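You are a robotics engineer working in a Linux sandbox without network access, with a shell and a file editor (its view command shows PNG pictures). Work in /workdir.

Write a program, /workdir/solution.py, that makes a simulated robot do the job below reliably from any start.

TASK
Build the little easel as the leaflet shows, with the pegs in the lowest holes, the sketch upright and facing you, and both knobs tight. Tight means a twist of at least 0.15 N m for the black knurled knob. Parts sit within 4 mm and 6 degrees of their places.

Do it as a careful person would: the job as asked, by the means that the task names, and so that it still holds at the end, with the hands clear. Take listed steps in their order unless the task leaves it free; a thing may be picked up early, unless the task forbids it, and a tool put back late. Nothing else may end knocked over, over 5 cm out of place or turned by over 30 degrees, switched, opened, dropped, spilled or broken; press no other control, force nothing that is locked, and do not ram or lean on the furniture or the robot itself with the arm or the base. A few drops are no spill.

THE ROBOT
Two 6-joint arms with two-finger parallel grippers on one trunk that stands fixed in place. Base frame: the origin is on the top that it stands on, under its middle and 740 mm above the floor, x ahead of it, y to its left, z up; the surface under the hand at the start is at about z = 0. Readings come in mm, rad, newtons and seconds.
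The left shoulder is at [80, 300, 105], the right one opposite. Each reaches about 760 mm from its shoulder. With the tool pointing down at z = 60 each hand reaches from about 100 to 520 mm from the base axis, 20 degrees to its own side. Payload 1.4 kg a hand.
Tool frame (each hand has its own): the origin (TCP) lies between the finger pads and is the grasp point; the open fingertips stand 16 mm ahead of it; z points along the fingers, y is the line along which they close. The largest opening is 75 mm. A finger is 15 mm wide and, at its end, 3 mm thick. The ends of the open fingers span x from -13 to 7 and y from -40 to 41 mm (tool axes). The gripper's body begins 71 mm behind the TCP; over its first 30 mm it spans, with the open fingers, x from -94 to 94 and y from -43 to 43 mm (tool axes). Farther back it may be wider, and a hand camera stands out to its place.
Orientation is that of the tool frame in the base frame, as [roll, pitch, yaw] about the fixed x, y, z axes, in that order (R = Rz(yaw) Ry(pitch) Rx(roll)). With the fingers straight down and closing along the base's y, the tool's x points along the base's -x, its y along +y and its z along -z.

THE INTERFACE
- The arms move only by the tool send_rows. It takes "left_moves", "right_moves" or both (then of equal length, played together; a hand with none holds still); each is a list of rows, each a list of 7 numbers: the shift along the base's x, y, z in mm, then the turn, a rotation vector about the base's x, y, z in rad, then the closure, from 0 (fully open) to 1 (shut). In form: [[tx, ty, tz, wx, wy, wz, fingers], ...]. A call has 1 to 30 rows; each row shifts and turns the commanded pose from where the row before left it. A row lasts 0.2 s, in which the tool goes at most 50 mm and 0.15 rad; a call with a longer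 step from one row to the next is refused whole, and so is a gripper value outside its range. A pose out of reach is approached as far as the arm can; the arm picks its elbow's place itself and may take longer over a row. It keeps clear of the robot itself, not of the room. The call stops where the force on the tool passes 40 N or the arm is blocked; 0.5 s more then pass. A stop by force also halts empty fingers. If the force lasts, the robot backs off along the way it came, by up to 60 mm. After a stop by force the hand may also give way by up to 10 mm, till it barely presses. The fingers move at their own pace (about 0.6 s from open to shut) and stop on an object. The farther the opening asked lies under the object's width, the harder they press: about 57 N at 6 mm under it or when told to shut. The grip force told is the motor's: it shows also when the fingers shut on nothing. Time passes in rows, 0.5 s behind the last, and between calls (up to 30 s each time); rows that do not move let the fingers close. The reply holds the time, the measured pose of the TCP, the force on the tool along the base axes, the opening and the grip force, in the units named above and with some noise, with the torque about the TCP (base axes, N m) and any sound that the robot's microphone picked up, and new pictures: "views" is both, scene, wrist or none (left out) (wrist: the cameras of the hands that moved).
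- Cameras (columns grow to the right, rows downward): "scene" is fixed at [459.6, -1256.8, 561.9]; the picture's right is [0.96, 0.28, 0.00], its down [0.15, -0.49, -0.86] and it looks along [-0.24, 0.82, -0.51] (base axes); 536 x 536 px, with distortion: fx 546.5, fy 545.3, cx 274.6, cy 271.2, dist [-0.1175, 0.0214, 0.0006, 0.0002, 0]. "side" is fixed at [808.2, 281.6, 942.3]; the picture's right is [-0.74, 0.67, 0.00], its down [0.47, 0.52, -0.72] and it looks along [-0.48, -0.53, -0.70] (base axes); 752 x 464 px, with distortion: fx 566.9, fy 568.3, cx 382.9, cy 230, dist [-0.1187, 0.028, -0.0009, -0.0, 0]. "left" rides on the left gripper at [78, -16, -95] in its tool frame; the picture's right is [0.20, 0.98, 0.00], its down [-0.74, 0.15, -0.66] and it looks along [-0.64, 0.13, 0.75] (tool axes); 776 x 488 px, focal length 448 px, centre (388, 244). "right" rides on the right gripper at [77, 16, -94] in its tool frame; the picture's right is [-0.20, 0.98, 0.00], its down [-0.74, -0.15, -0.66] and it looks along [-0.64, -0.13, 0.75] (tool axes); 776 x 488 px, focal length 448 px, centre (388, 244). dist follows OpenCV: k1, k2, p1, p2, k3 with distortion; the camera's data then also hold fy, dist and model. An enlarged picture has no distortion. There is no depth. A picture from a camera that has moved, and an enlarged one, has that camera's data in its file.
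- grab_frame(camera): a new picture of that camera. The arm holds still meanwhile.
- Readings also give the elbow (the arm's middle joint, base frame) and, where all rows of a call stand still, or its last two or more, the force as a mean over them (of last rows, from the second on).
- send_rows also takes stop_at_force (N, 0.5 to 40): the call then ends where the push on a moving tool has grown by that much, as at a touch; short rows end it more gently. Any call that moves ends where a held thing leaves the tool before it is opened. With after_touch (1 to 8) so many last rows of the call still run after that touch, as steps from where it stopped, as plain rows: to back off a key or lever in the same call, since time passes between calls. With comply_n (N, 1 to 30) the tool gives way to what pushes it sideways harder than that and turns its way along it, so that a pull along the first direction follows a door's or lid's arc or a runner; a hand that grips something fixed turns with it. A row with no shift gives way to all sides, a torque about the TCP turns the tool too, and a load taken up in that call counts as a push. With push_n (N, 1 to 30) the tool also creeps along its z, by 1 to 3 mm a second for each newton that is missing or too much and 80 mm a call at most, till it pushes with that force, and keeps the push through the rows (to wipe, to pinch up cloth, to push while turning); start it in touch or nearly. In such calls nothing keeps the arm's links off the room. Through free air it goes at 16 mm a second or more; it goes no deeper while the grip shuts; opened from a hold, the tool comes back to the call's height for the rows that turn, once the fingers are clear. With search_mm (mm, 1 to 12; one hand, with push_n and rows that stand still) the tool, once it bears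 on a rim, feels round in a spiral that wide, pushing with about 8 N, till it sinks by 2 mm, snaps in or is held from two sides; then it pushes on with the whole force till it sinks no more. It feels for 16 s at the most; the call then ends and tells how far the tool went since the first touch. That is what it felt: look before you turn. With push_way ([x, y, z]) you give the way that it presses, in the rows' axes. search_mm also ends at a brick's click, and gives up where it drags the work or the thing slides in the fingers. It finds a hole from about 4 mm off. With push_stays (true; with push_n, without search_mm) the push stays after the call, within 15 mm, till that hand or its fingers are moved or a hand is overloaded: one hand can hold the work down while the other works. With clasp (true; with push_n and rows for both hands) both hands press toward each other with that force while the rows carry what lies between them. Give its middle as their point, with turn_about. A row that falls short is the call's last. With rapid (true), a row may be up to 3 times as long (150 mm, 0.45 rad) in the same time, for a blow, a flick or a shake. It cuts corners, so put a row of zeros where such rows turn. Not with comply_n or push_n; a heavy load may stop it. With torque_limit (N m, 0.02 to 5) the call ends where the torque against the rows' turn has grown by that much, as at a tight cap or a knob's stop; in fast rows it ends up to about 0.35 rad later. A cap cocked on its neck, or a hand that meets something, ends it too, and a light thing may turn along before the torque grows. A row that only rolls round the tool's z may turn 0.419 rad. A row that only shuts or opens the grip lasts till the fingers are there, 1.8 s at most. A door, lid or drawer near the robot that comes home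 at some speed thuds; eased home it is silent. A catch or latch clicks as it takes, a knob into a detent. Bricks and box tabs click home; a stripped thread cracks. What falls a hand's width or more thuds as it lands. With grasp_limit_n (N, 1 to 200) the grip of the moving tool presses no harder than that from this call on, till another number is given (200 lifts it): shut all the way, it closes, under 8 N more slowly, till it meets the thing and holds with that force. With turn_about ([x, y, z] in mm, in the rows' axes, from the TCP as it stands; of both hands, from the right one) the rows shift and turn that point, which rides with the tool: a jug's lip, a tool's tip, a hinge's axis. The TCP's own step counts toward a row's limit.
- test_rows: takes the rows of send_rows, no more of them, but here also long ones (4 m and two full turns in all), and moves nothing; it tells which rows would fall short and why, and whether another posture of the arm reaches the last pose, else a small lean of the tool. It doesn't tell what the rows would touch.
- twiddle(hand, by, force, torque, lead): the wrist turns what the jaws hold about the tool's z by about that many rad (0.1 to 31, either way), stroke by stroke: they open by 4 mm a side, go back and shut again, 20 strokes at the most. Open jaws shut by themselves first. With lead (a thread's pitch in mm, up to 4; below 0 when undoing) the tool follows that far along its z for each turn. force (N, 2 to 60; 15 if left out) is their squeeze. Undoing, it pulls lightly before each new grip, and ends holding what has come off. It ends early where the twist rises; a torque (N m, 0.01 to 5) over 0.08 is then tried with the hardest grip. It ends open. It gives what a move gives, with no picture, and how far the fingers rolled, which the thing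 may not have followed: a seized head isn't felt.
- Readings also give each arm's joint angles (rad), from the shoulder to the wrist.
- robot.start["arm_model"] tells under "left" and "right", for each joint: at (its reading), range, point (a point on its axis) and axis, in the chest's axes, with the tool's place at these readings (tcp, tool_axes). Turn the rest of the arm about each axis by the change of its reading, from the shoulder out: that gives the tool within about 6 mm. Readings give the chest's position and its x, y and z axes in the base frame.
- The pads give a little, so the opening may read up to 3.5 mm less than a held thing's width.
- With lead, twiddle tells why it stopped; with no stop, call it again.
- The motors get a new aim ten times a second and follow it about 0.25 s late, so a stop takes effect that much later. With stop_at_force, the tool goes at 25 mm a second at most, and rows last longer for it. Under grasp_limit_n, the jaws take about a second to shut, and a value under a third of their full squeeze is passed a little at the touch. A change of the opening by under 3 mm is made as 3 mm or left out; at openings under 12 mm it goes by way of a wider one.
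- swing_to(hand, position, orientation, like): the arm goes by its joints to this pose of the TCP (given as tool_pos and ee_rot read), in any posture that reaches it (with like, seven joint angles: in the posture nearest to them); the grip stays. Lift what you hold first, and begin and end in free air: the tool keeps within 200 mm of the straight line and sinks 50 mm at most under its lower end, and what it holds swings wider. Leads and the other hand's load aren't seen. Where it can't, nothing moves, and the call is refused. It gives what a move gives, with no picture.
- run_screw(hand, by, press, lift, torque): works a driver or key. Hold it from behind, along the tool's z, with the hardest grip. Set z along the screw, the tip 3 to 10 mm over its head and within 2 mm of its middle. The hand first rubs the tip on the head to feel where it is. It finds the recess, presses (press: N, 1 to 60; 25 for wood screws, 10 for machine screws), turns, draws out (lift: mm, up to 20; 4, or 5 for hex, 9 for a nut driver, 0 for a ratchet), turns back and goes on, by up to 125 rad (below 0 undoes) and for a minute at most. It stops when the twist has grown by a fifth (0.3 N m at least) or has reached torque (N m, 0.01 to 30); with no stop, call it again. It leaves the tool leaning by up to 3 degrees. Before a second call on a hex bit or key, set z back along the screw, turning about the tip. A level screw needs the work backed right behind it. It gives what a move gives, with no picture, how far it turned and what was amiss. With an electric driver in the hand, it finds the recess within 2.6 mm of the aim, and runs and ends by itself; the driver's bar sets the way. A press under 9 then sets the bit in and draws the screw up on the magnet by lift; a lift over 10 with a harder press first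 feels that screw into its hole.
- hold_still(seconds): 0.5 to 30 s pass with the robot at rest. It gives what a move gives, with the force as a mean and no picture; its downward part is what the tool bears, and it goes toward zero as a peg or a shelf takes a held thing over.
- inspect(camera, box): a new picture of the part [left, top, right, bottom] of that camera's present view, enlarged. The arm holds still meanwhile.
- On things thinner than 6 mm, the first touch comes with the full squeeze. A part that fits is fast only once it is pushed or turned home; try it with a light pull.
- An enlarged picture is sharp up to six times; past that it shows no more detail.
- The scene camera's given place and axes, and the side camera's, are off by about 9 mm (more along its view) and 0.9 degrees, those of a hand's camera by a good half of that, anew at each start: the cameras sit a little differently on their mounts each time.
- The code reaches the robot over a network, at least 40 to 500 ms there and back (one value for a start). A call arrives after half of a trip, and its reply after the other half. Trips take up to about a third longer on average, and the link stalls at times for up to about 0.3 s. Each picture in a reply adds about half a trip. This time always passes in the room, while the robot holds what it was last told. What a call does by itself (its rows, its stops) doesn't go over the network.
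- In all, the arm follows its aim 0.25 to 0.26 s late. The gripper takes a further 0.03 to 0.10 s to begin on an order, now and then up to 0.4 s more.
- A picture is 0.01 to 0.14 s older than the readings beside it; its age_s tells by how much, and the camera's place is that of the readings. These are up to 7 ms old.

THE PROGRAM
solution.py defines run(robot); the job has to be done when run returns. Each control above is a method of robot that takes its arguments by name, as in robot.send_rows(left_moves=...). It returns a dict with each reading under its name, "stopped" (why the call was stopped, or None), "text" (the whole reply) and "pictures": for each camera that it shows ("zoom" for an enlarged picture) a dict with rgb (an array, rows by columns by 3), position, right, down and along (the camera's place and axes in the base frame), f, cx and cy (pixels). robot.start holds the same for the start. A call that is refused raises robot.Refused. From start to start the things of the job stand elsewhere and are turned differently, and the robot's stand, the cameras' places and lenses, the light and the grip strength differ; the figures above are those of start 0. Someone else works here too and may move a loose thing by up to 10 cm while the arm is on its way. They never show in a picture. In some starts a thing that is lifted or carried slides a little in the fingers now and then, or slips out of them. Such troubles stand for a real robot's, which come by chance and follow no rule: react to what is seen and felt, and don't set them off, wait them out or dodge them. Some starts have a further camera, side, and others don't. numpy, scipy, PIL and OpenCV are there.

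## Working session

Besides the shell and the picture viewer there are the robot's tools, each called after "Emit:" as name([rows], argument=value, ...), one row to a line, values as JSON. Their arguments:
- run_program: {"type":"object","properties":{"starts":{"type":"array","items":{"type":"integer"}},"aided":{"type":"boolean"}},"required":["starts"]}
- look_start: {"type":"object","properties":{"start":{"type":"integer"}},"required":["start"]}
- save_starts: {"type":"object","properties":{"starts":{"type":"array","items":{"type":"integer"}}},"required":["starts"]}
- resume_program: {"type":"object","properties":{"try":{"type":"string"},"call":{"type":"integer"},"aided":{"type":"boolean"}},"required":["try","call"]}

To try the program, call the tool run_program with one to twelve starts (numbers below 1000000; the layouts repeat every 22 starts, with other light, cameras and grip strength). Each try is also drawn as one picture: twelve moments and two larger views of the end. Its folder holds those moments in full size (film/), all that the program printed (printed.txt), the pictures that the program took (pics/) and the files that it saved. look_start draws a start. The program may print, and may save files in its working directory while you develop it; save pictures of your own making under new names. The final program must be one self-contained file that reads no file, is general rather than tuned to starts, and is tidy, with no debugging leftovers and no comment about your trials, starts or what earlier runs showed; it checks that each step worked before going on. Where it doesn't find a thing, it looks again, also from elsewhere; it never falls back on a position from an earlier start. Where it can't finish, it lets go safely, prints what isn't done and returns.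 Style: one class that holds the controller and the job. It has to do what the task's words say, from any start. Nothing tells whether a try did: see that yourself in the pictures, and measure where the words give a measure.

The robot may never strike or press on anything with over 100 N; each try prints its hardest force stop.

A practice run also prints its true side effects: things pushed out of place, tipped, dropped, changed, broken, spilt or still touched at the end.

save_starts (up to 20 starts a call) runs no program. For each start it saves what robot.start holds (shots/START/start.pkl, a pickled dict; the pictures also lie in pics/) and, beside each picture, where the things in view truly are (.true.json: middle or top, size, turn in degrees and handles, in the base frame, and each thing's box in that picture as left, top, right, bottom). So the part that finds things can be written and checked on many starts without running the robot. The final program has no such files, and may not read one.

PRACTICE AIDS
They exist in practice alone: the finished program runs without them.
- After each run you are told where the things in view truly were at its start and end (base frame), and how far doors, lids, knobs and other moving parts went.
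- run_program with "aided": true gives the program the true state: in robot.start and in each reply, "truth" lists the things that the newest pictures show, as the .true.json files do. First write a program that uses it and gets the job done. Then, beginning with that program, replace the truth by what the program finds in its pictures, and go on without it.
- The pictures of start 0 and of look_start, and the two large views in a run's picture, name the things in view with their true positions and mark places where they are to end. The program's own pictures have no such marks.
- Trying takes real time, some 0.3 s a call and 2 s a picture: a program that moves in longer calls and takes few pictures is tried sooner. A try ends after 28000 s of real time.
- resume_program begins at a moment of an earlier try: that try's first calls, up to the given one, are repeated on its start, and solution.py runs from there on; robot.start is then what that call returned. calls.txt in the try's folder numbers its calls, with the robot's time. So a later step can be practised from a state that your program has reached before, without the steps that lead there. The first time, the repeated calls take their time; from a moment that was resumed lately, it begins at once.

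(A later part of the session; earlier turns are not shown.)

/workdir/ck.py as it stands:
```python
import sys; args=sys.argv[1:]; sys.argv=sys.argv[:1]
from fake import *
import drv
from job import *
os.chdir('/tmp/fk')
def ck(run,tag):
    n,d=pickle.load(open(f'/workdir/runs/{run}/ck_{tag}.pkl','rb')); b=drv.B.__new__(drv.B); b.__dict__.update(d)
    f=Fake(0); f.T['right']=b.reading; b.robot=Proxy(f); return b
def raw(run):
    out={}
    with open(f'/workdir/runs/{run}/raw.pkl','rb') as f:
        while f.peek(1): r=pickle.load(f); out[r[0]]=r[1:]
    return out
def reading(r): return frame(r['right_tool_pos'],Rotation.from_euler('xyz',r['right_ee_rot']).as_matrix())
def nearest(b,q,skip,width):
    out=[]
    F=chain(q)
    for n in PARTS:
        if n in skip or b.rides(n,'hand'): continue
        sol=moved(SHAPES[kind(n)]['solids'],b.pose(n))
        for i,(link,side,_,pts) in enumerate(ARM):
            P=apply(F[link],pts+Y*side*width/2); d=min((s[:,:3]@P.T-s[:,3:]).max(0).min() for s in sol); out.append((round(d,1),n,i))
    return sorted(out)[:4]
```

Emit:
run_program(starts=[116,121,125,128])

```text
start 116: the program ran to its end; ended at 2026 s after 898 calls; force stops 1, the hardest at 40 N; side effects: none; picture: runs/033_start116/film.png
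truly, at the start (base frame, mm): easel plinth middle [232.0, -235.0, 14.0], turned 87.0 degrees; easel upright middle [362.0, -385.0, 9.0], turned 89.0 degrees; easel brace middle [290.0, -45.0, 31.0], turned 90.0 degrees; ledge peg middle [295.0, 42.0, 31.0], turned 90.0 degrees; easel upright middle [350.0, -436.0, 9.0], turned 83.0 degrees; easel brace middle [290.0, 0.0, 31.0], turned 90.0 degrees; ledge peg middle [295.0, 86.0, 31.0], turned 90.0 degrees; dust trough middle [380.0, -188.0, 8.0], turned 116.0 degrees; easel ledge middle [246.0, -584.0, 12.0], turned 97.0 degrees; cornfield sketch middle [230.0, 20.0, 56.0], turned 90.0 degrees; dark clamp bar middle [342.0, -578.0, 10.0], turned 93.0 degrees; easel top rail middle [413.0, -627.0, 7.0], turned 98.0 degrees; black knurled knob middle [381.0, -63.0, 8.0], turned 74.0 degrees; black knurled knob middle [401.0, 42.0, 8.0], turned 105.0 degrees
truly, at the end (base frame, mm): easel plinth middle [461.0, -226.0, 14.0], turned -101.0 degrees; easel upright middle [478.0, -168.0, 121.0], turned 79.0 degrees; easel brace middle [513.0, -174.0, 39.0], turned -101.0 degrees; ledge peg middle [461.0, -164.0, 69.0], turned -83.0 degrees; easel upright middle [455.0, -286.0, 121.0], turned 79.0 degrees; easel brace middle [491.0, -292.0, 39.0], turned -101.0 degrees; ledge peg middle [438.0, -282.0, 69.0], turned -95.0 degrees; dust trough middle [414.0, -216.0, 31.0], turned -101.0 degrees; easel ledge middle [457.0, -225.0, 89.0], turned -101.0 degrees; cornfield sketch middle [448.0, -222.0, 136.0], turned -101.0 degrees; dark clamp bar middle [457.0, -225.0, 188.0], turned -101.0 degrees; easel top rail middle [465.0, -226.0, 222.0], turned 80.0 degrees; black knurled knob middle [453.0, -285.0, 237.0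], turned -16.0 degrees; black knurled knob middle [476.0, -167.0, 237.0], turned -30.0 degrees
#616 setback: the knob 1 is not where it was secure secure mount_part fetch take reach expect lose
#898 the easel is built
calls 898 t 2026 real 4244

start 121: the program ran to its end; ended at 1810 s after 984 calls; force stops 0; side effects: none; picture: runs/033_start121/film.png
truly, at the start (base frame, mm): easel plinth middle [247.0, -290.0, 14.0], turned 69.0 degrees; easel upright middle [236.0, -453.0, 9.0], turned 89.0 degrees; easel brace middle [240.0, -95.0, 31.0], turned 90.0 degrees; ledge peg middle [245.0, -8.0, 31.0], turned 90.0 degrees; easel upright middle [226.0, -515.0, 9.0], turned 99.0 degrees; easel brace middle [240.0, -50.0, 31.0], turned 90.0 degrees; ledge peg middle [245.0, 36.0, 31.0], turned 90.0 degrees; dust trough middle [431.0, -336.0, 8.0], turned 107.0 degrees; easel ledge middle [174.0, -692.0, 12.0], turned 95.0 degrees; cornfield sketch middle [180.0, -30.0, 56.0], turned 90.0 degrees; dark clamp bar middle [269.0, -686.0, 10.0], turned 85.0 degrees; easel top rail middle [351.0, -694.0, 7.0], turned 87.0 degrees; black knurled knob middle [387.0, -78.0, 8.0], turned 100.0 degrees; black knurled knob middle [390.0, -27.0, 8.0], turned 84.0 degrees
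truly, at the end (base frame, mm): easel plinth middle [390.0, -424.0, 14.0], turned -124.0 degrees; easel upright middle [427.0, -376.0, 121.0], turned 56.0 degrees; easel brace middle [457.0, -396.0, 39.0], turned -124.0 degrees; ledge peg middle [420.0, -372.0, 69.0], turned -118.0 degrees; easel upright middle [360.0, -476.0, 121.0], turned 56.0 degrees; easel brace middle [391.0, -496.0, 39.0], turned -124.0 degrees; ledge peg middle [353.0, -471.0, 69.0], turned -119.0 degrees; dust trough middle [350.0, -396.0, 31.0], turned -124.0 degrees; easel ledge middle [386.0, -421.0, 90.0], turned -124.0 degrees; cornfield sketch middle [377.0, -415.0, 137.0], turned -124.0 degrees; dark clamp bar middle [386.0, -422.0, 188.0], turned -124.0 degrees; easel top rail middle [393.0, -427.0, 222.0], turned 56.0 degrees; black knurled knob middle [359.0, -475.0, 237.0], turned -2.0 degrees; black knurled knob middle [426.0, -375.0, 237.0], turned -50.0 degrees
#486 setback: the arm did not get there: it is out of reach secure secure mount_part insert travel
#574 setback: the clamp has come out again secure secure mount_part
#604 setback: the clamp has come out again secure secure mount_part
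#984 the easel is built
calls 984 t 1810 real 4043

start 125: the program ran to its end; ended at 2177 s after 1011 calls; force stops 0; side effects: none; picture: runs/033_start125/film.png
truly, at the start (base frame, mm): easel plinth middle [279.0, -232.0, 14.0], turned 97.0 degrees; easel upright middle [346.0, -377.0, 9.0], turned 87.0 degrees; easel brace middle [290.0, -45.0, 31.0], turned 90.0 degrees; ledge peg middle [295.0, 42.0, 31.0], turned 90.0 degrees; easel upright middle [317.0, -455.0, 9.0], turned 94.0 degrees; easel brace middle [290.0, 0.0, 31.0], turned 90.0 degrees; ledge peg middle [295.0, 86.0, 31.0], turned 90.0 degrees; dust trough middle [472.0, -169.0, 8.0], turned 93.0 degrees; easel ledge middle [254.0, -588.0, 12.0], turned 89.0 degrees; cornfield sketch middle [230.0, 20.0, 56.0], turned 90.0 degrees; dark clamp bar middle [335.0, -600.0, 10.0], turned 92.0 degrees; easel top rail middle [439.0, -618.0, 7.0], turned 87.0 degrees; black knurled knob middle [377.0, -75.0, 8.0], turned 64.0 degrees; black knurled knob middle [451.0, 41.0, 8.0], turned 75.0 degrees
truly, at the end (base frame, mm): easel plinth middle [434.0, -375.0, 14.0], turned -120.0 degrees; easel upright middle [409.0, -429.0, 121.0], turned 60.0 degrees; easel brace middle [500.0, -343.0, 39.0], turned -120.0 degrees; ledge peg middle [464.0, -322.0, 70.0], turned -107.0 degrees; easel upright middle [469.0, -326.0, 121.0], turned 60.0 degrees; easel brace middle [441.0, -447.0, 39.0], turned -120.0 degrees; ledge peg middle [401.0, -425.0, 69.0], turned -114.0 degrees; dust trough middle [393.0, -349.0, 31.0], turned -120.0 degrees; easel ledge middle [431.0, -373.0, 90.0], turned -120.0 degrees; cornfield sketch middle [422.0, -367.0, 137.0], turned -120.0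 degrees; dark clamp bar middle [432.0, -374.0, 188.0], turned -120.0 degrees; easel top rail middle [439.0, -378.0, 222.0], turned 61.0 degrees; black knurled knob middle [469.0, -325.0, 237.0], turned -42.0 degrees; black knurled knob middle [409.0, -429.0, 237.0], turned -41.0 degrees
#698 setback: the knob 2 does not go in secure secure mount_part insert
#1011 the easel is built
calls 1011 t 2177 real 4571

start 128: the program ran to its end; ended at 1864 s after 934 calls; force stops 5, the hardest at 53 N; side effects: none; picture: runs/033_start128/film.png
truly, at the start (base frame, mm): easel plinth middle [261.0, -319.0, 14.0], turned 92.0 degrees; easel upright middle [294.0, -459.0, 9.0], turned 95.0 degrees; easel brace middle [240.0, -95.0, 31.0], turned 90.0 degrees; ledge peg middle [245.0, -8.0, 31.0], turned 90.0 degrees; easel upright middle [225.0, -522.0, 9.0], turned 86.0 degrees; easel brace middle [240.0, -50.0, 31.0], turned 90.0 degrees; ledge peg middle [245.0, 36.0, 31.0], turned 90.0 degrees; dust trough middle [422.0, -257.0, 8.0], turned 84.0 degrees; easel ledge middle [156.0, -675.0, 12.0], turned 69.0 degrees; cornfield sketch middle [180.0, -30.0, 56.0], turned 90.0 degrees; dark clamp bar middle [272.0, -648.0, 10.0], turned 99.0 degrees; easel top rail middle [421.0, -631.0, 7.0], turned 78.0 degrees; black knurled knob middle [314.0, -159.0, 8.0], turned 90.0 degrees; black knurled knob middle [379.0, -56.0, 8.0], turned 70.0 degrees
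truly, at the end (base frame, mm): easel plinth middle [400.0, -231.0, 14.0], turned -109.0 degrees; easel upright middle [424.0, -176.0, 121.0], turned 71.0 degrees; easel brace middle [458.0, -188.0, 39.0], turned -109.0 degrees; ledge peg middle [412.0, -172.0, 69.0], turned -104.0 degrees; easel upright middle [385.0, -289.0, 121.0], turned 71.0 degrees; easel brace middle [419.0, -301.0, 39.0], turned -109.0 degrees; ledge peg middle [371.0, -284.0, 69.0], turned -93.0 degrees; dust trough middle [354.0, -215.0, 31.0], turned -109.0 degrees; easel ledge middle [396.0, -229.0, 89.0], turned -109.0 degrees; cornfield sketch middle [387.0, -226.0, 137.0], turned -109.0 degrees; dark clamp bar middle [396.0, -230.0, 188.0], turned -109.0 degrees; easel top rail middle [404.0, -233.0, 222.0], turned 71.0 degrees; black knurled knob middle [423.0, -176.0, 237.0], turned -27.0 degrees; black knurled knob middle [384.0, -289.0, 237.0], turned -42.0 degrees
#102 setback: the arm did not get there: stopped in row 6 (right hand): the held thing left the tool; the commanded pose is now the measured one secure secure mount_part insert travel
#123 setback: the upright 1 has slipped out secure secure mount_part insert look_at_seat check_hold
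#416 setback: the ledge has slipped out secure secure mount_part fetch put_down check_hold
#934 the easel is built
calls 934 t 1864 real 3929
```

View /workdir/runs/033_start128/film.png

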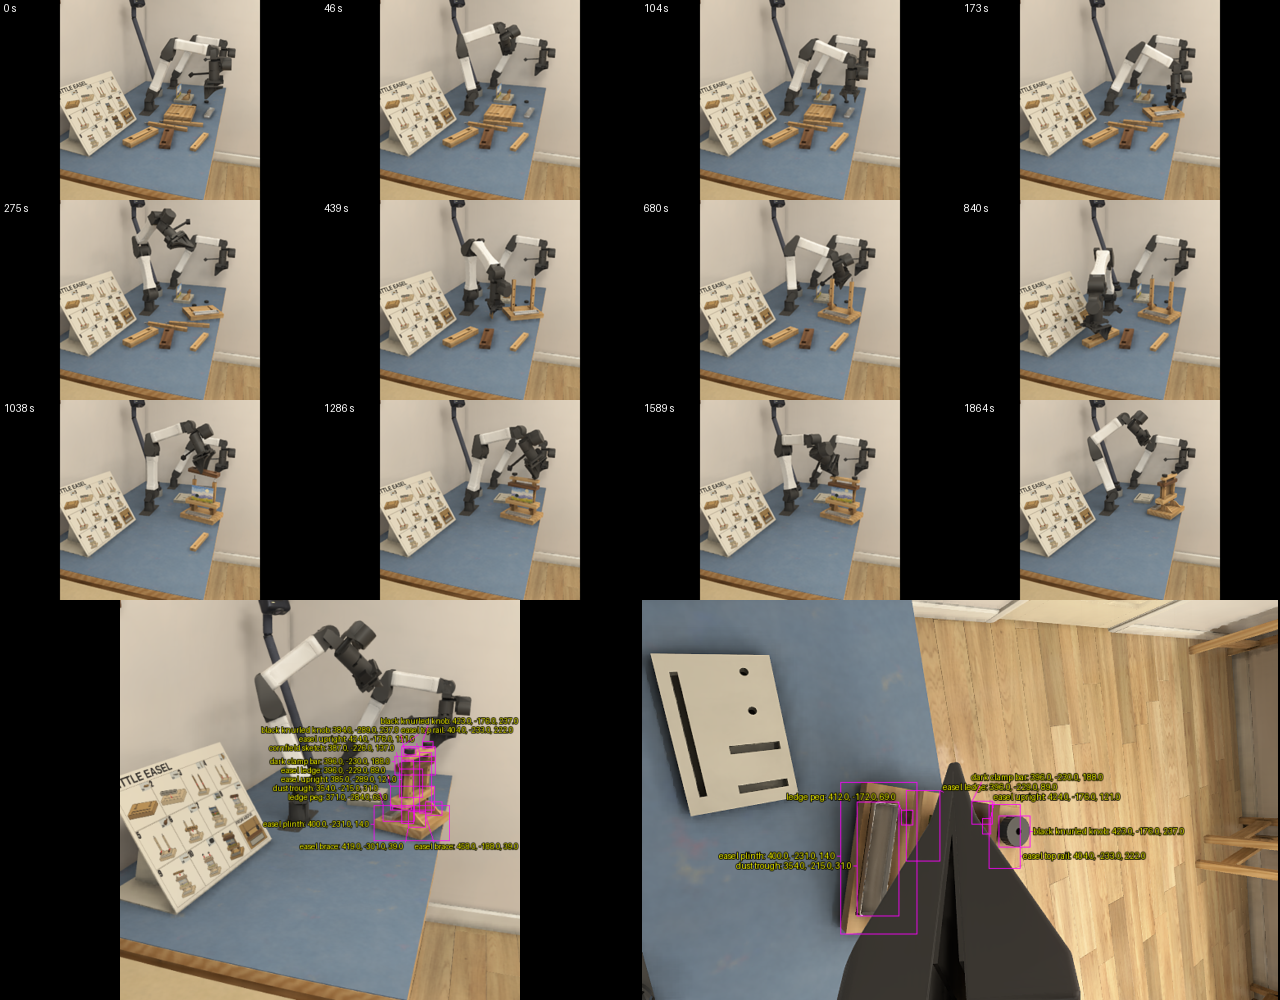

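View /workdir/runs/033_start121/film.png

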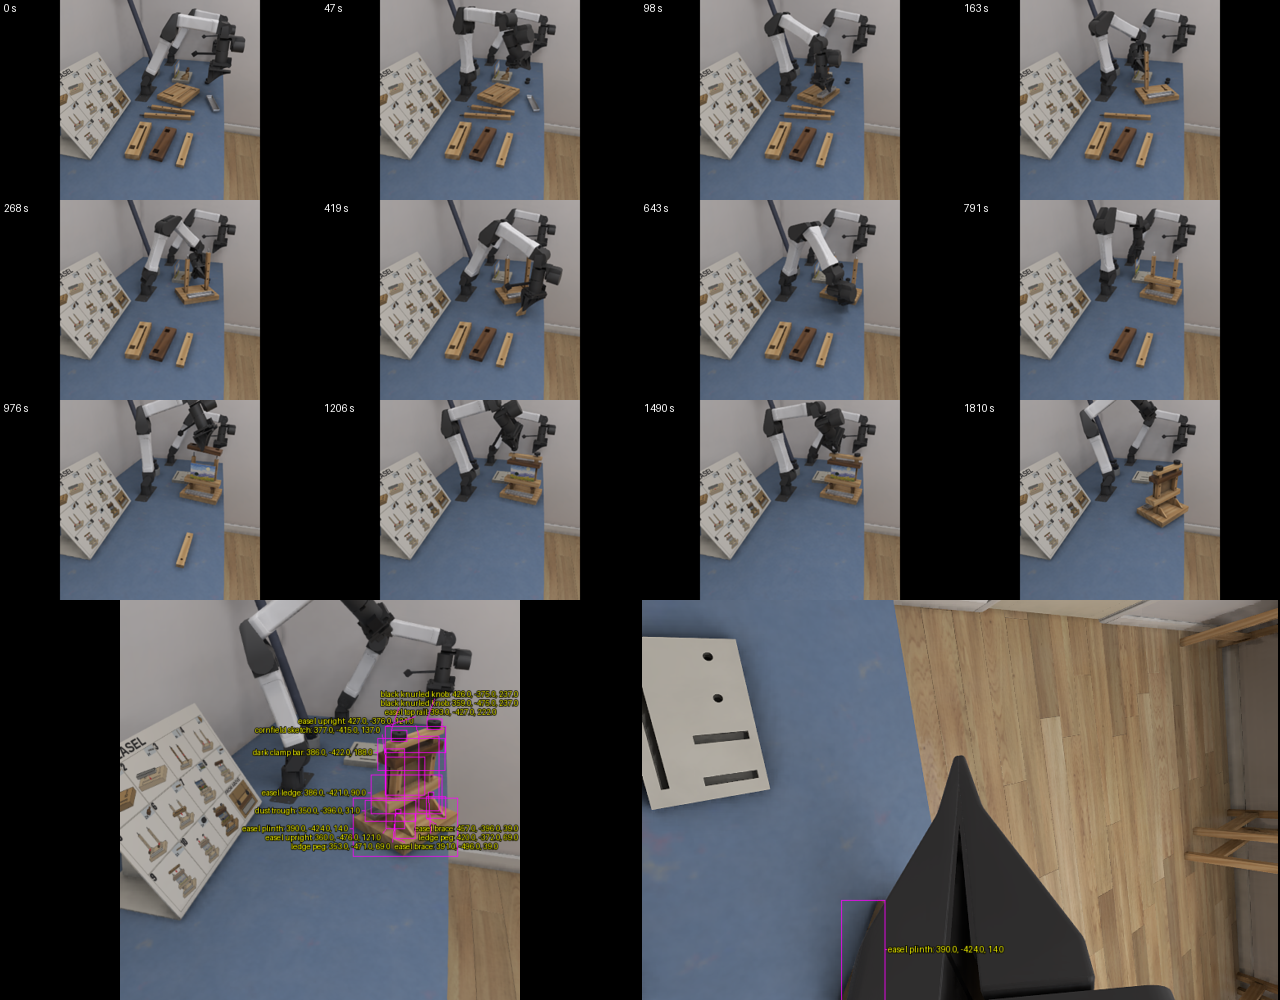

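```bash
cd /workdir && export OMP_NUM_THREADS=1 && python3 - <<'E'
from ck import *
for s in (116,121,125,128):
    R=raw(f'033_start{s}')
    for n,r in R.items():
        rep=[x for x in r if isinstance(x,dict) and 'stopped' in x]
        if rep and rep[0]['stopped']: print(s,n,r[0],rep[0]['stopped'][:150])
E
grep -n "stroke" runs/033_start1*/log.txt | grep -v None | cut -c1-200
```

```text
116 737 send_rows stopped in row 8 (right hand): the torque grew by the amount asked; the commanded pose is now the measured one
116 747 send_rows stopped in row 4 (right hand): the torque grew by the amount asked; the commanded pose is now the measured one
116 825 send_rows stopped in row 9 (right hand): the torque grew by the amount asked; the commanded pose is now the measured one
116 834 send_rows stopped in row 2 (right hand): the torque grew by the amount asked; the commanded pose is now the measured one
116 878 send_rows stopped in row 5 (right hand): the force on the tool passed its limit at 40 N (the readings are from after the stop); the commanded pose is now the me
121 831 send_rows stopped in row 4 (right hand): the torque grew by the amount asked; the commanded pose is now the measured one
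121 838 send_rows stopped in row 5 (right hand): the torque grew by the amount asked; the commanded pose is now the measured one
121 917 send_rows stopped in row 11 (right hand): the torque grew by the amount asked; the commanded pose is now the measured one
121 926 send_rows stopped in row 4 (right hand): the torque grew by the amount asked; the commanded pose is now the measured one
125 844 send_rows stopped in row 8 (right hand): the torque grew by the amount asked; the commanded pose is now the measured one
125 854 send_rows stopped in row 4 (right hand): the torque grew by the amount asked; the commanded pose is now the measured one
125 937 send_rows stopped in row 13 (right hand): the torque grew by the amount asked; the commanded pose is now the measured one
125 947 send_rows stopped in row 4 (right hand): the torque grew by the amount asked; the commanded pose is now the measured one
128 102 send_rows stopped in row 6 (right hand): the held thing left the tool; the commanded pose is now the measured one
128 121 send_rows stopped in row 6 (right hand): the held thing left the tool; the commanded pose is now the measured one
128 414 send_rows stopped in row 6 (right hand): the held thing left the tool; the commanded pose is now the measured one
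128 488 send_rows stopped in row 10 (right hand): the force on the tool passed its limit at 49 N (the readings are from after the stop); the commanded pose is now the m
128 491 send_rows stopped in row 8 (right hand): the force on the tool passed its limit at 50 N (the readings are from after the stop); the commanded pose is now the me
128 494 send_rows stopped in row 9 (right hand): the force on the tool passed its limit at 49 N (the readings are from after the stop); the commanded pose is now the me
128 497 send_rows stopped in row 8 (right hand): the force on the tool passed its limit at 49 N (the readings are from after the stop); the commanded pose is now the me
128 500 send_rows stopped in row 8 (right hand): the force on the tool passed its limit at 53 N (the readings are from after the stop); the commanded pose is now the me
128 782 send_rows stopped in row 10 (right hand): the torque grew by the amount asked; the commanded pose is now the measured one
128 792 send_rows stopped in row 4 (right hand): the torque grew by the amount asked; the commanded pose is now the measured one
128 873 send_rows stopped in row 10 (right hand): the torque grew by the amount asked; the commanded pose is now the measured one
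128 883 send_rows stopped in row 4 (right hand): the torque grew by the amount asked; the commanded pose is now the measured one
runs/033_start116/log.txt:2658:stroke knob 2 240.0 192.0 stopped in row 8 (right hand): the torque grew by the amount asked; the commanded pose is now the measured one 0.17
runs/033_start116/log.txt:2700:stroke knob 2 228.0 192.0 stopped in row 4 (right hand): the torque grew by the amount asked; the commanded pose is now the measured one 0.13
runs/033_start116/log.txt:2919:stroke knob 1 194.0 140.0 stopped in row 9 (right hand): the torque grew by the amount asked; the commanded pose is now the measured one -0.12
runs/033_start116/log.txt:2960:stroke knob 1 256.0 202.0 stopped in row 2 (right hand): the torque grew by the amount asked; the commanded pose is now the measured one -0.13
runs/033_start121/log.txt:3010:stroke knob 2 244.0 200.0 stopped in row 4 (right hand): the torque grew by the amount asked; the commanded pose is now the measured one 0.02
runs/033_start121/log.txt:3033:stroke knob 2 240.0 198.0 stopped in row 5 (right hand): the torque grew by the amount asked; the commanded pose is now the measured one 0.07
runs/033_start121/log.txt:3240:stroke knob 1 208.0 160.0 stopped in row 11 (right hand): the torque grew by the amount asked; the commanded pose is now the measured one -0.12
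runs/033_start121/log.txt:3282:stroke knob 1 272.0 224.0 stopped in row 4 (right hand): the torque grew by the amount asked; the commanded pose is now the measured one -0.06
runs/033_start125/log.txt:3093:stroke knob 2 200.0 160.0 stopped in row 8 (right hand): the torque grew by the amount asked; the commanded pose is now the measured one 0.15
runs/033_start125/log.txt:3136:stroke knob 2 236.0 200.0 stopped in row 4 (right hand): the torque grew by the amount asked; the commanded pose is now the measured one 0.07
runs/033_start125/log.txt:3378:stroke knob 1 276.0 222.0 stopped in row 13 (right hand): the torque grew by the amount asked; the commanded pose is now the measured one -0.09
runs/033_start125/log.txt:3420:stroke knob 1 276.0 224.0 stopped in row 4 (right hand): the torque grew by the amount asked; the commanded pose is now the measured one -0.06
runs/033_start128/log.txt:3304:stroke knob 2 192.0 156.0 stopped in row 10 (right hand): the torque grew by the amount asked; the commanded pose is now the measured one 0.24
runs/033_start128/log.txt:3352:stroke knob 2 228.0 194.0 stopped in row 4 (right hand): the torque grew by the amount asked; the commanded pose is now the measured one 0.23
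runs/033_start128/log.txt:3655:stroke knob 1 196.0 144.0 stopped in row 10 (right hand): the torque grew by the amount asked; the commanded pose is now the measured one 0.07
runs/033_start128/log.txt:3703:stroke knob 1 260.0 208.0 stopped in row 4 (right hand): the torque grew by the amount asked; the commanded pose is now the measured one -0.06
```

```bash
cd /workdir && L=runs/033_start128/log.txt; a=$(grep -n "STEP ledge" $L | tail -1 | cut -d: -f1); tail -n +$a $L | grep -v "^   \|^  see\|orient" | head -90 | cut -c1-200
```

```text
STEP ledge
regrasp ledge 11.5 [ 406.41 -500.  ] -56
#445 t832 r 15r [-27.8 -16.3 -60.2] [ 4.8 24.2 68.3] c0.13  -> [ 172.5 -668.4   83.6] F [-2.1  7.5 -2.5] T [-0.03 -0.06 -0.04] w 65.0 g 0.1 
#446 grab_frame {'camera': 'right'}
#447 t836 r 4r [  1.3   4.8 -38.3] [0.2 1.5 1.5] c0.13  -> [ 173.2 -662.1   47.2] F [0.  0.5 2.4] T [ 0.06 -0.07 -0.03] w 65.0 g 0.0 
#448 grab_frame {'camera': 'right'}
#449 t838 r 5r [ -1.2  -3.4 -24.2] [-0.2 -0.1 -0.1] c0.13  -> [ 172.6 -665.2   22.1] F [-0.9  1.   2.8] T [ 0.06 -0.01 -0.06] w 65.0 g 0.1 
#450 t840 r 1r [0. 0. 0.] [0. 0. 0.] c1.00 {'grasp_limit_n': 200} -> [ 172.2 -665.2   21.4] F [-2.5  8.1 -0.6] T [-0.06 -0.09 -0.09] w 50.4 g 60.4 
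#451 t842 r 6r [ 0.  -0.1 40. ] [-0. -0. -0.] c1.00  -> [ 171.9 -666.6   56.6] F [ 0.5 -1.8 -4.1] T [-0.02 -0.04 -0.05] w 50.4 g 60.0 
#452 t845 r 15r [231.7 165.9 -11.9] [ -2.9   2.5 -30. ] c1.00  -> [ 401.1 -498.5   47. ] F [ 4.6 -3.1 -0.7] T [0.09 0.01 0.03] w 50.4 g 59.1 
#453 grab_frame {'camera': 'right'}
#454 t848 r 3r [  4.8   3.4 -18.4] [-0.6 -0.4 -1.1] c1.00  -> [ 404.9 -495.3   31.5] F [-0.3  0.4  2.7] T [0.04 0.15 0.04] w 50.2 g 58.2 
#455 t849 r 2r [ 1.3 -1.2 -2.3] [0.1 0.1 0.2] c1.00  -> [ 405.1 -495.5   31. ] F [-7.7  2.6  4.9] T [ 0.13  0.   -0.02] w 50.2 g 58.6 
#456 t851 r 4r [ 1.5 -1.3 -7.5] [0.  0.1 0.3] c1.00  -> [ 404.9 -495.5   29.6] F [-3.   0.7 16.7] T [-0.28 -0.16 -0.02] w 50.2 g 59.2 
#457 t851 r 1r [-1.7  1.3  6.1] [ 0.2  0.4 -0.3] c1.00  -> [ 405.3 -495.6   30.5] F [-7.3  1.7  8.2] T [-0.14 -0.33 -0.01] w 50.2 g 58.8 
#458 t852 r 1r [0. 0. 0.] [0. 0. 0.] c0.19 {'grasp_limit_n': 200} -> [ 408.1 -497.4   28.1] F [-1.5  0.6  1.2] T [0.07 0.03 0.02] w 61.2 g 0.0 
#459 grab_frame {'camera': 'right'}
#460 t855 r 4r [ 3.   1.6 34.9] [-0. -0.  0.] c0.19  -> [ 412.  -496.6   58.3] F [-0.7 -0.7 -3.1] T [ 0.03 -0.02  0.04] w 61.2 g 0.0 
#461 t862 r 30r [-116.6  -41.3   14.1] [ 12.5 -67.7 135.9] c0.13  -> [ 293.7 -539.1   73.3] F [ 3.4 -4.9  0.2] T [-0.02  0.11 -0.01] w 65.2 g 0.1 
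#462 t864 r 9r [  3.5 -26.6  -5.8] [-12.1 -21.8  21.2] c0.13  -> [ 296.4 -564.5   68.6] F [ 2.  -3.9  1.2] T [-0.02  0.13 -0.06] w 65.2 g 0.0 
#463 grab_frame {'camera': 'right'}
#464 t867 r 4r [ 15.4   9.6 -32.7] [-0.2 -1.7 -0.2] c0.13  -> [ 311.  -555.3   37.4] F [-0.6 -1.6  1.1] T [-0.04  0.12  0.04] w 65.2 g 0.2 
#465 grab_frame {'camera': 'right'}
#466 t870 r 5r [ 13.8   9.2 -17.5] [ 0.2  0.9 -0.2] c0.13  -> [ 326.6 -546.3   20. ] F [-1.1  0.6  1.3] T [-0.02  0.04  0.06] w 65.2 g 0.1 
#467 t871 r 2r [-1.4 -0.3 -0. ] [-0.2  0.1 -0.1] c0.13  -> [ 325.8 -546.    18.6] F [ 1.1 -3.8  0.7] T [0.02 0.01 0.02] w 65.2 g 0.1 
#468 t872 r 2r [-0.8 -0.6  1. ] [-0.2  0.1  0.2] c0.13  -> [ 325.4 -546.4   18.7] F [ 0.5 -0.4 -1.3] T [-0.01 -0.02  0.02] w 65.2 g 0.1 
#469 t873 r 1r [0. 0. 0.] [0. 0. 0.] c1.00 {'grasp_limit_n': 200} -> [ 325.1 -547.    19.1] F [-1.5  4.8  0.6] T [ 0.01 -0.05  0.  ] w 50.4 g 59.7 
#470 t875 r 6r [ 0.2 -0.2 40. ] [-0. -0.  0.] c1.00  -> [ 324.4 -547.6   56.6] F [ 1.3 -0.6 -4.8] T [-0.06  0.03 -0.04] w 50.4 g 59.6 
ways [ 0.42 20.42  0.45 20.92]
#471 t881 r 25r [-37.5 252.9 222.7] [ -0.7  -5.6 -48.5] c1.00  -> [ 285.9 -292.7  281.2] F [-1.2 -0.2 -3.9] T [0.06 0.04 0.06] w 50.4 g 59.5 
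#472 grab_frame {'camera': 'right'}
#473 inspect {'camera': 'scene', 'box': [317, 143, 446, 272]}
#474 t883 r 2r [ 1.1 -2.1 -6.5] [ 0.1 -0.9 -0.7] c1.00  -> [ 282.6 -294.7  272.2] F [ 1.9 -0.4  3.2] T [0.05 0.22 0.1 ] w 50.4 g 59.3 
#475 t884 r 2r [ 3.8 -0.6 -0. ] [ 0.  -1.3 -0.1] c1.00  -> [ 285.7 -296.5  272.1] F [1.7 2.  2.3] T [0.05 0.24 0.02] w 50.4 g 60.3 
#476 t886 r 5r [  1.5   1.  -31.9] [-0.1 -0.2  0.6] c1.00  -> [ 287.  -295.3  239.5] F [1.8 0.3 2.1] T [0.06 0.22 0.01] w 50.4 g 59.9 
#477 t887 r 2r [ 0.1 -0.2  0.7] [-0.1 -0.1  0.1] c1.00  -> [ 287.  -295.3  239.8] F [ 1.4 -0.5  0.4] T [ 0.06  0.26 -0.01] w 50.4 g 59.4 
#478 grab_frame {'camera': 'right'}
#479 inspect {'camera': 'scene', 'box': [316, 153, 444, 281]}
hover ledge [-0.6  -0.03 -0.28]
#480 t895 r 30r [ -5.3   6.6 -29.2] [-4.9 -1.7  0.5] c1.00  -> [ 282.9 -289.8  212. ] F [ 2.7 -1.2  2. ] T [ 0.03  0.22 -0.01] w 50.4 g 60.3 
#481 t896 r 4r [ 3.2 -3.9 -2. ] [-0.6 -0.8 -0. ] c1.00  -> [ 286.  -293.6  209. ] F [-0.1  2.1  1.8] T [ 0.06  0.18 -0.04] w 50.4 g 59.5 
#482 grab_frame {'camera': 'right'}
#483 inspect {'camera': 'scene', 'box': [316, 164, 443, 292]}
led in ledge [  0.13   0.68 120.82   0.31  -0.37  -0.24]
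#484 t901 r 13r [  0.2  -1.4 -44.1] [0.1 0.1 0.5] c1.00  -> [ 286.  -295.8  165.9] F [1.5 1.4 2. ] T [ 0.    0.23 -0.07] w 50.4 g 59.7 
#485 grab_frame {'camera': 'right'}
#486 inspect {'camera': 'scene', 'box': [315, 184, 442, 311]}
pushed ledge [ 1.01  0.58 77.67  0.6  -0.68 -0.71]
#487 t902 r 1r [ 0.8 -2.   1.3] [-0.7 -0.3  0.1] c1.00  -> [ 285.9 -296.8  166.1] F [-0.4  3.5  1. ] T [ 0.    0.2  -0.06] w 50.4 g 59.5 
#488 t905 r 13r [ -0.9  -0.6 -44.1] [1.  0.4 0.7] c1.00  -> [ 292.3 -296.9  154.3] F [-4.4 -0.1  0.9] T [-0.07 -0.33 -0.02] w 50.6 g 60.0 stopped in row 10 (right hand): the force on the tool passed i
#489 grab_frame {'camera': 'right'}
#490 inspect {'camera': 'scene', 'box': [318, 187, 444, 314]}
pushed ledge [ 0.35  1.04 74.71  2.88  2.32 -0.81]
#491 t909 r 13r [ -0.7  -0.8 -39. ] [-1.4  3.4  0.9] c1.00  -> [ 296.5 -296.2  152.6] F [-4.2  0.3  4.2] T [-0.02 -0.4  -0.01] w 50.4 g 60.0 stopped in row 8 (right hand): the force on the tool passed
#492 grab_frame {'camera': 'right'}
#493 inspect {'camera': 'scene', 'box': [319, 188, 446, 314]}
pushed ledge [ 0.02  1.04 73.6   2.6   2.77 -0.72]
#494 t914 r 13r [ -2.6  -0.2 -40.6] [-1.9  3.7  1.1] c1.00  -> [ 298.6 -295.   151.8] F [-5.5 -1.5  1.9] T [ 0.02 -0.61 -0.04] w 50.4 g 59.9 stopped in row 9 (right hand): the force on the tool passed
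#495 grab_frame {'camera': 'right'}
#496 inspect {'camera': 'scene', 'box': [320, 188, 447, 314]}
pushed ledge [ 0.44  0.92 72.28  2.56  1.7  -1.02]
#497 t918 r 13r [ -2.4  -1.1 -41.4] [-0.7  3.5  1.2] c1.00  -> [ 300.7 -296.4  150. ] F [-5.8 -0.6  2.9] T [-0.04 -0.53  0.  ] w 50.4 g 60.1 stopped in row 8 (right hand): the force on the tool passed
#498 grab_frame {'camera': 'right'}
#499 inspect {'camera': 'scene', 'box': [321, 188, 447, 315]}
pushed ledge [ 0.57  0.96 70.85  2.42  1.71 -1.16]
#500 t922 r 13r [ -2.8  -0.8 -41.4] [-0.8  3.3  1.5] c1.00  -> [ 303.8 -298.2  147.8] F [-5.4 -0.3  4.5] T [-0.03 -0.36 -0.08] w 50.4 g 59.9 stopped in row 8 (right hand): the force on the tool passed
#501 grab_frame {'camera': 'right'}
#502 inspect {'camera': 'scene', 'box': [322, 189, 449, 316]}
pushed ledge [ 0.74  1.07 69.29  2.49  1.97 -1.33]
#503 t925 r 1r [0. 0. 0.] [0. 0. 0.] c0.19 {'grasp_limit_n': 200} -> [ 300.1 -296.3  146.4] F [-2.2 -2.4 -4.2] T [ 0.07 -0.08  0.05] w 60.4 g 0.1 
#504 t926 r 4r [-28.3   7.4  26.9] [-0.5 -0.1  0. ] c0.19  -> [ 272.8 -288.4  173.1] F [ 0.7 -2.9 -3.1] T [ 0.03 -0.05  0.05] w 60.4 g 0.0 
#505 grab_frame {'camera': 'right'}
#506 inspect {'camera': 'scene', 'box': [320, 211, 446, 337]}
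OFF ledge [-0.88 -0.26 -0.33  0.07 -1.19 -0.15]
== 
== CK ledge call 506 t 926 real 1900 send 1274 grab 272 insp 113
STEP sketch
#507 t933 r 21r [-85.9 227.7 -30.4] [ -6.3  23.7 105. ] c0.73  -> [185.7 -63.4 142.3] F [-1.2 -2.7 -4. ] T [-0.08 -0.08 -0.1 ] w 20.4 g 0.1 
#508 grab_frame {'camera': 'right'}
#509 t936 r 4r [ -0.8  16.3 -31.1] [0.7 0.7 2.1] c0.73  -> [183.8 -48.9 112.5] F [0.6 0.  2. ] T [-0.14 -0.01 -0.06] w 20.4 g 0.0 
#510 grab_frame {'camera': 'right'}
#511 t938 r 4r [  1.3  12.4 -20.2] [ 0.8 -0.1 -0.4] c0.73  -> [184.4 -36.4  91.5] F [ 1.1 -1.3  2.6] T [-0.08 -0.01 -0.01] w 20.4 g 0.0 
#512 t939 r 1r [0. 0. 0.] [0. 0. 0.] c1.00 {'grasp_limit_n': 200} -> [184.3 -36.   91.6] F [ 0.7 -1.9  1.6] T [-0.02  0.03  0.02] w 5.2 g 59.9 
#513 t941 r 6r [ 0.1  0.2 40.1] [ 0. -0.  0.] c1.00  -> [186.2 -33.5 130. ] F [-0.1  0.6 -4.1] T [ 0.04 -0.04  0.01] w 5.2 g 59.9 
ways [0.42 0.46]
#514 t948 r 30r [ 354.8 -392.9  189.5] [  15.8  -22.6 -115.2] c1.00  -> [ 538.5 -422.8  313.7] F [ 1.3  0.3 -0.8] T [0.08 0.06 0.06] w 5.2 g 59.5 
#515 t953 r 22r [-150.8   88.5 -111.8] [10.1 43.3 -3.7] c1.00  -> [ 388.9 -341.2  209.5] F [-5.9  0.2 -5.8] T [-0.07 -0.03  0.05] w 5.2 g 59.4 
#516 grab_frame {'camera': 'right'}
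#517 inspect {'camera': 'scene', 'box': [319, 192, 443, 316]}
#518 t956 r 3r [ -0.9   0.9 -17. ] [0.  0.5 0. ] c1.00  -> [ 384.5 -339.3  191.2] F [ 5.2 -1.7  2.7] T [-0.08  0.08  0.02] w 5.2 g 60.1 
```

```bash
cd /workdir && L=runs/033_start121/log.txt; grep -n "STEP\|hover\|led in\|pushed\|SAY\|MEND\|OFF\|ways" $L | sed -n '/STEP sketch/,/STEP rail/p' | cut -c1-170; echo; L=runs/033_start125/log.txt; grep -n "STEP\|hover\|led in\|pushed\|SAY\|MEND\|OFF\|ways" $L | sed -n '/STEP knob 1/,/tighten/p' | cut -c1-170; grep -n "LEADS" -A14 things.py | cut -c1-200
```

```text
1768:STEP sketch
1795:ways [0.54 0.42]
1798:SAY setback: the arm did not get there: it is out of reach ['secure', 'secure', 'mount_part', 'insert', 'travel']
1818:STEP sketch
1819:ways [0.55 0.42]
1861:hover sketch [-2.46 -0.96 -0.41]
1882:hover sketch [-2.63  2.4   1.73]
1903:hover sketch [-1.25  1.31  0.01]
1924:led in sketch [ 0.07 -1.13  6.44 -0.07 -1.76  0.09]
1945:pushed sketch [ 0.35 -1.09  0.02  0.02 -1.18 -0.14]
1968:OFF sketch [-1.4  -2.46 -2.08  0.16  0.39 -0.22]
1971:STEP clamp
2053:ways [ 0.42 20.42  0.5  20.42]
2097:hover clamp [-0.75 -0.52 -0.66]
2119:led in clamp [-0.37 -0.45 19.69  0.04  0.33 -0.1 ]
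2129:pushed clamp [-0.41 -4.32  7.28 -0.11  0.1  -0.16]
2130:SAY setback: the clamp has come out again ['secure', 'secure', 'mount_part']
2155:STEP clamp
2156:ways [ 0.42 20.42  0.51 20.42]
2200:hover clamp [-1.05  0.11 -0.22]
2222:led in clamp [-0.15 -1.45 18.39 -0.71  0.39 -0.44]
2232:pushed clamp [-0.53 -6.04  8.91 -0.34  0.71 -0.26]
2233:SAY setback: the clamp has come out again ['secure', 'secure', 'mount_part']
2261:STEP clamp
2262:ways [ 0.42 20.42  0.76 20.42]
2306:hover clamp [-1.41 -0.38  0.9 ]
2315:hover clamp [ 0.16 -1.54 -1.04]
2324:hover clamp [-0.29  0.61 -0.28]
2345:led in clamp [ 0.68 -0.42 17.77 -0.77 -0.3  -0.14]
2354:pushed clamp [ 0.5  -1.75  7.02 -0.58  0.01 -0.04]
2375:OFF clamp [ 0.53 -0.41  0.34  0.11 -3.26 -0.04]
2378:STEP rail

2727:STEP knob 1
2757:ways [1.86 0.52  inf 0.99]
2805:hover knob 1 [-0.76 -0.37 -0.19]
2814:led in knob 1 [ 0.14 -0.1   0.64  0.7   0.77  0.96]
2840:OFF knob 1 [ 0.73  0.15 -0.59 -0.27  0.32  0.04]
2843:STEP tighten knob 2
185:LEADS = {"trough": Lead(5, 0, (17, 75), (2.2, 8), 1.5, ((-2.5, -3), (2.5, 3)), 10),
186-         "upright": Lead(24, 0, (9, 9), (4, 4), 1.3, (-1.8, 2), 20, 0, (1,)),
187-         "brace": Lead(12, 0, (0, 4), (8, 1.5), 1.2, (-2.2, 1.5), 12, 0, (1,)),
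188-         "peg": Lead(30, 0, (2, 2), (3, 3), 0.8, (-1, 1.2), 13),
189-         "ledge": Lead(136, 24, (9, 69), (4, 4), 1.3, (1.8, -6), 45, 8.4),
190-         "sketch": Lead(15, 0, (3, 65), (3, 8), 1.2, ((-0.5, -4), (3.5, 3)), 16, 0, (1,)),
191-         "clamp": Lead(36, 24, (9, 69), (4, 4), 1.3, (1.5, -6), 20, 8.4),
192-         "rail": Lead(24, 0, (2, 62), (2.5, 5), 0.5, (1, -5), 20, 5.2),
193-         "knob": Lead(3, 0, (2, 2), (4.5, 4.5), 0.6, (1.2, -2.5), 6)}
194-
195-
196-def depth_of(lead):
197-    """How far a part is led in before it is pushed home."""
198-    return min(lead.entry, lead.rise + min(8, lead.stroke / 2))
199-
--
203:    lead = LEADS[kind(name)]
204-    (start, end), steps = np.array(lead.slide, float), []
205-    corner = np.r_[np.multiply(sides, lead.corner), 0]
206-    for level, point in ((0, corner), (lead.rise, corner * [1, -1, 1]))[:1 + (lead.rise > 0)]:
207-        touch = -level - lead.dip
208-        steps += [(start, 4 - level, 1, 0, point), (start, touch, 1, 0, point), (start, touch, 1, 2, point),
209-                  (end, touch, 1, 2.5, point), (end, touch - 1.5, 1, 2, point)]
210-    deep = depth_of(lead)
211-    steps += [(end / 2, 1 - deep, 0, 1.5, point), (0, -deep, 0, 1.5 * (deep == lead.entry), point)]
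212-    tilt = np.radians([-sides[1] * lead.tilt[0], sides[0] * lead.tilt[1], 0])
213-    return [(shift(*np.multiply(sides, aside), lead.entry + height) @ about(corner, frame(R=rot(share * tilt))), depth, point)
214-            for aside, height, share, depth, point in steps]
```

```bash
cd /workdir && sed -n '2097,2156p;2222,2233p' runs/033_start121/log.txt | cut -c1-190; sed -n '1795,1799p' runs/033_start121/log.txt | cut -c1-250
```

```text
hover clamp [-0.75 -0.52 -0.66]
#566 t927 r 2r [ 0.2 -0.6  0.4] [-0.  -0.  -0.2] c1.00  -> [ 355.8 -251.5  244.8] F [3.2 0.1 2.3] T [-0.06  0.09 -0.04] w 47.3 g 59.5 
#567 t934 r 30r [ -5.9   7.3 -24.5] [-3.2 -1.2 -0.4] c1.00  -> [ 351.5 -243.8  222.4] F [ 4.8 -1.   2.6] T [-0.01  0.1   0.04] w 47.3 g 59.9 
#568 t936 r 6r [ 3.9 -3.8 -2.1] [-1.4 -1.6 -0. ] c1.00  -> [ 354.1 -246.4  218.4] F [3.4 2.6 2.8] T [ 0.02  0.13 -0.01] w 47.3 g 60.1 
#569 grab_frame {'camera': 'right'}
   see right upright 1: share 0.81 n 36 odds 1.0 d [-1.1  2.3  0.7] [-0.3 -0.3 -0. ]
   see right upright 2: share 1.00 n 12 odds 1.7 d [-0.3 -0.8 -1.9] [-0.4 -0.1  0.1]
   see right ledge: share 0.00 n 0 odds 0.0 d [ 0.  0. -0.] [0. 0. 0.]
   see right sketch: share 0.00 n 0 odds 0.0 d [0. 0. 0.] [0. 0. 0.]
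   see right clamp: share 0.94 n 123 odds 1.0 d [ 0.   0.  -0.2] [-0.   0.2  0.1]
#570 inspect {'camera': 'scene', 'box': [328, 110, 448, 229]}
   see scene upright 1: share 0.92 n 12 odds 1.3 d [ 0.1 -2.   0.1] [ 0.4 -0.   0. ]
   see scene upright 2: share 0.96 n 51 odds 0.6 d [ 0.3  0.4 -0.2] [-0.2  0.1  0.1]
   see scene ledge: share 0.98 n 86 odds 0.2 d [-0.2 -0.1  0.1] [-0.  -0.1 -0.1]
   see scene sketch: share 0.97 n 94 odds 0.7 d [-1.  -0.  -0.2] [ 0.1 -1.3 -0. ]
   see scene clamp: share 0.91 n 120 odds 2.1 d [-1.2 -0.3  0.4] [-0.  -0.3  0.4]
#571 inspect {'camera': 'side', 'box': [375, 150, 501, 228]}
   see side upright 1: share 0.50 n 6 odds 0.0 d [ 0. -0.  0.] [-0. -0. -0.]
   see side upright 2: share 0.97 n 40 odds 0.7 d [-0.   0.2 -0.1] [-0.1  0.1 -0. ]
   see side ledge: share 0.99 n 81 odds 0.6 d [ 0.2  0.1 -0.1] [-0.  0. -0.]
   see side sketch: share 1.00 n 53 odds 0.6 d [0.5 0.1 0.2] [ 0.   0.3 -0. ]
   see side clamp: share 0.96 n 84 odds 1.4 d [-0.3  0.  -0.1] [-0.   0.1 -0.3]
led in clamp [-0.37 -0.45 19.69  0.04  0.33 -0.1 ]
#572 t939 r 1r [0.4 1.7 0.2] [ 0.3 -0.  -0.2] c1.00  -> [ 354.3 -246.2  218.2] F [0.  1.  0.9] T [-0.05  0.02 -0.03] w 47.3 g 59.6 
#573 t942 r 13r [ -1.3  -0.6 -12.6] [-0.4  0.7  0.1] c1.00  -> [ 352.8 -247.   205.6] F [2.6 1.4 1.2] T [-0.03  0.1  -0.06] w 47.3 g 60.6 
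#574 grab_frame {'camera': 'right'}
   see right upright 1: share 0.92 n 65 odds 1.1 d [ 1.  -1.2 -1.4] [-0.4  0.  -0.5]
   wider upright 2 1 2.4
   see right upright 2: share 1.00 n 19 odds 1.3 d [-0.1  4.6  0.9] [-2.1  0.1 -1.2]
   see right ledge: share 0.00 n 0 odds 0.0 d [ 0. -0.  0.] [0. 0. 0.]
   see right sketch: share 0.00 n 0 odds 0.0 d [-0. -0.  0.] [0. 0. 0.]
   see right clamp: share 0.90 n 111 odds 0.7 d [ 0.   0.1 -0.2] [0.  0.1 0. ]
pushed clamp [-0.41 -4.32  7.28 -0.11  0.1  -0.16]
SAY setback: the clamp has come out again ['secure', 'secure', 'mount_part']
RECOVER
#575 t944 r 1r [0. 0. 0.] [0. 0. 0.] c1.00  -> [ 352.8 -247.1  205.5] F [1.9 2.4 1.1] T [-0.02  0.05 -0.03] w 47.3 g 59.9 
#576 t946 r 3r [-5.7  1.4 28. ] [-0.   0.1 -0. ] c1.00  -> [ 351.2 -245.6  235. ] F [-3.4 -2.1 -6.4] T [ 0.02 -0.06  0.  ] w 47.3 g 59.8 
#577 t947 r 5r [-32.3   7.5  43.8] [ 0.   0.3 -0. ] c1.00  -> [ 319.1 -235.8  280.1] F [-1.8 -2.7 -5.8] T [ 0.05 -0.04  0.08] w 47.3 g 59.6 
#578 t955 r 30r [  36.2 -114.3  -55.8] [101.   16.2 -68.7] c1.00  -> [ 353.5 -352.4  221.8] F [0.1 0.4 1.4] T [-0.13  0.01 -0.01] w 47.3 g 59.5 
#579 t958 r 14r [ -6.4 -28.8 -30.7] [ 33.2  15.1 -22.1] c1.00  -> [ 347.2 -380.5  190.3] F [ 1.3 -0.5  0.9] T [-0.13  0.03  0.07] w 47.3 g 60.1 
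#580 grab_frame {'camera': 'right'}
   see right upright 1: share 1.00 n 26 odds 0.4 d [-0.2 -1.1  0.4] [ 0.2  0.2 -0.4]
   see right upright 2: share 0.00 n 0 odds 0.0 d [ 0.  0. -0.] [0. 0. 0.]
   see right ledge: share 1.00 n 5 odds 0.2 d [-0.3 -0.2  0.3] [-0.1 -0.  -0. ]
   see right sketch: share 1.00 n 28 odds 0.4 d [ 0.8  0.3 -0.3] [-0.1  1.1  0. ]
   see right plinth: share 1.00 n 41 odds 0.4 d [-0.3  0.   0.3] [-0.1  0.1  0.1]
#581 inspect {'camera': 'scene', 'box': [307, 182, 447, 322]}
   see scene upright 1: share 0.00 n 0 odds 0.0 d [ 0. -0.  0.] [0. 0. 0.]
   see scene upright 2: share 0.95 n 38 odds 1.0 d [ 0.8  0.4 -0.1] [0.6 0.2 1. ]
   see scene ledge: share 0.98 n 51 odds 1.0 d [-0.9 -0.2  0.3] [-0.3  0.8 -0.1]
   see scene sketch: share 0.65 n 23 odds 0.1 d [0.  0.1 0. ] [0. 0. 0.]
   see scene plinth: share 0.99 n 149 odds 1.3 d [ 1.1  0.4 -0.1] [0.  0.  0.2]
#582 inspect {'camera': 'side', 'box': [368, 195, 501, 277]}
   see side upright 1: share 0.00 n 0 odds 0.0 d [-0.  0. -0.] [0. 0. 0.]
   see side upright 2: share 0.95 n 40 odds 0.9 d [-0.7  0.1 -0.3] [-0.  -0.2 -0. ]
   see side ledge: share 0.94 n 66 odds 0.9 d [ 0.2  0.1 -0.1] [0.1 0.2 0.2]
   see side sketch: share 1.00 n 34 odds 0.4 d [ 0.   0.1 -0.1] [-0.1  0.1  0.1]
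   see side plinth: share 0.99 n 106 odds 0.8 d [-0.2  0.1 -0.1] [-0.   0.1  0.1]
STEP clamp
ways [ 0.42 20.42  0.51 20.42]
led in clamp [-0.15 -1.45 18.39 -0.71  0.39 -0.44]
#602 t998 r 1r [-2.7  0.4 -1.4] [ 0.5  0.8 -1.1] c1.00  -> [ 351.3 -247.3  217.3] F [ 1.6  1.1 -0.6] T [-0.01 -0.05  0.05] w 47.3 g 59.8 
#603 t1001 r 13r [ -0.4  -0.6 -11.4] [-0.6 -0.   0.5] c1.00  -> [ 350.8 -246.3  206.8] F [ 3.5 -0.5  2. ] T [0.02 0.02 0.06] w 47.3 g 59.7 
#604 grab_frame {'camera': 'right'}
   see right upright 1: share 0.92 n 64 odds 1.5 d [ 0.2 -1.1 -1.8] [ 0.1 -0.5  0.7]
   wider upright 2 1 3.3
   see right upright 2: share 0.95 n 19 odds 1.5 d [-0.1  6.8  0.6] [-3.2  0.  -0.9]
   see right ledge: share 0.00 n 0 odds 0.0 d [-0.  0. -0.] [0. 0. 0.]
   see right sketch: share 0.00 n 0 odds 0.0 d [0. 0. 0.] [0. 0. 0.]
   see right clamp: share 0.95 n 111 odds 0.7 d [ 0.   0.1 -0.2] [0.  0.1 0. ]
pushed clamp [-0.53 -6.04  8.91 -0.34  0.71 -0.26]
SAY setback: the clamp has come out again ['secure', 'secure', 'mount_part']
ways [0.54 0.42]
#486 t798 r 30r [   5.5 -331.5  364.3] [ 34.5 -27.9 -96.4] c1.00  -> [ 223.4 -324.   517.8] F [-0.6 -0.7 -5.5] T [ 0.02 -0.14 -0.05] w 5.2 g 59.8 
   TEXT right hand out of reach, approached as far as the arm can: row 29 (row 29: joint 4 at its end (1 is at the shoulder); short by 30.0 mm and 0.14 rad)
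SAY setback: the arm did not get there: it is out of reach ['secure', 'secure', 'mount_part', 'insert', 'travel']
RECOVER
```

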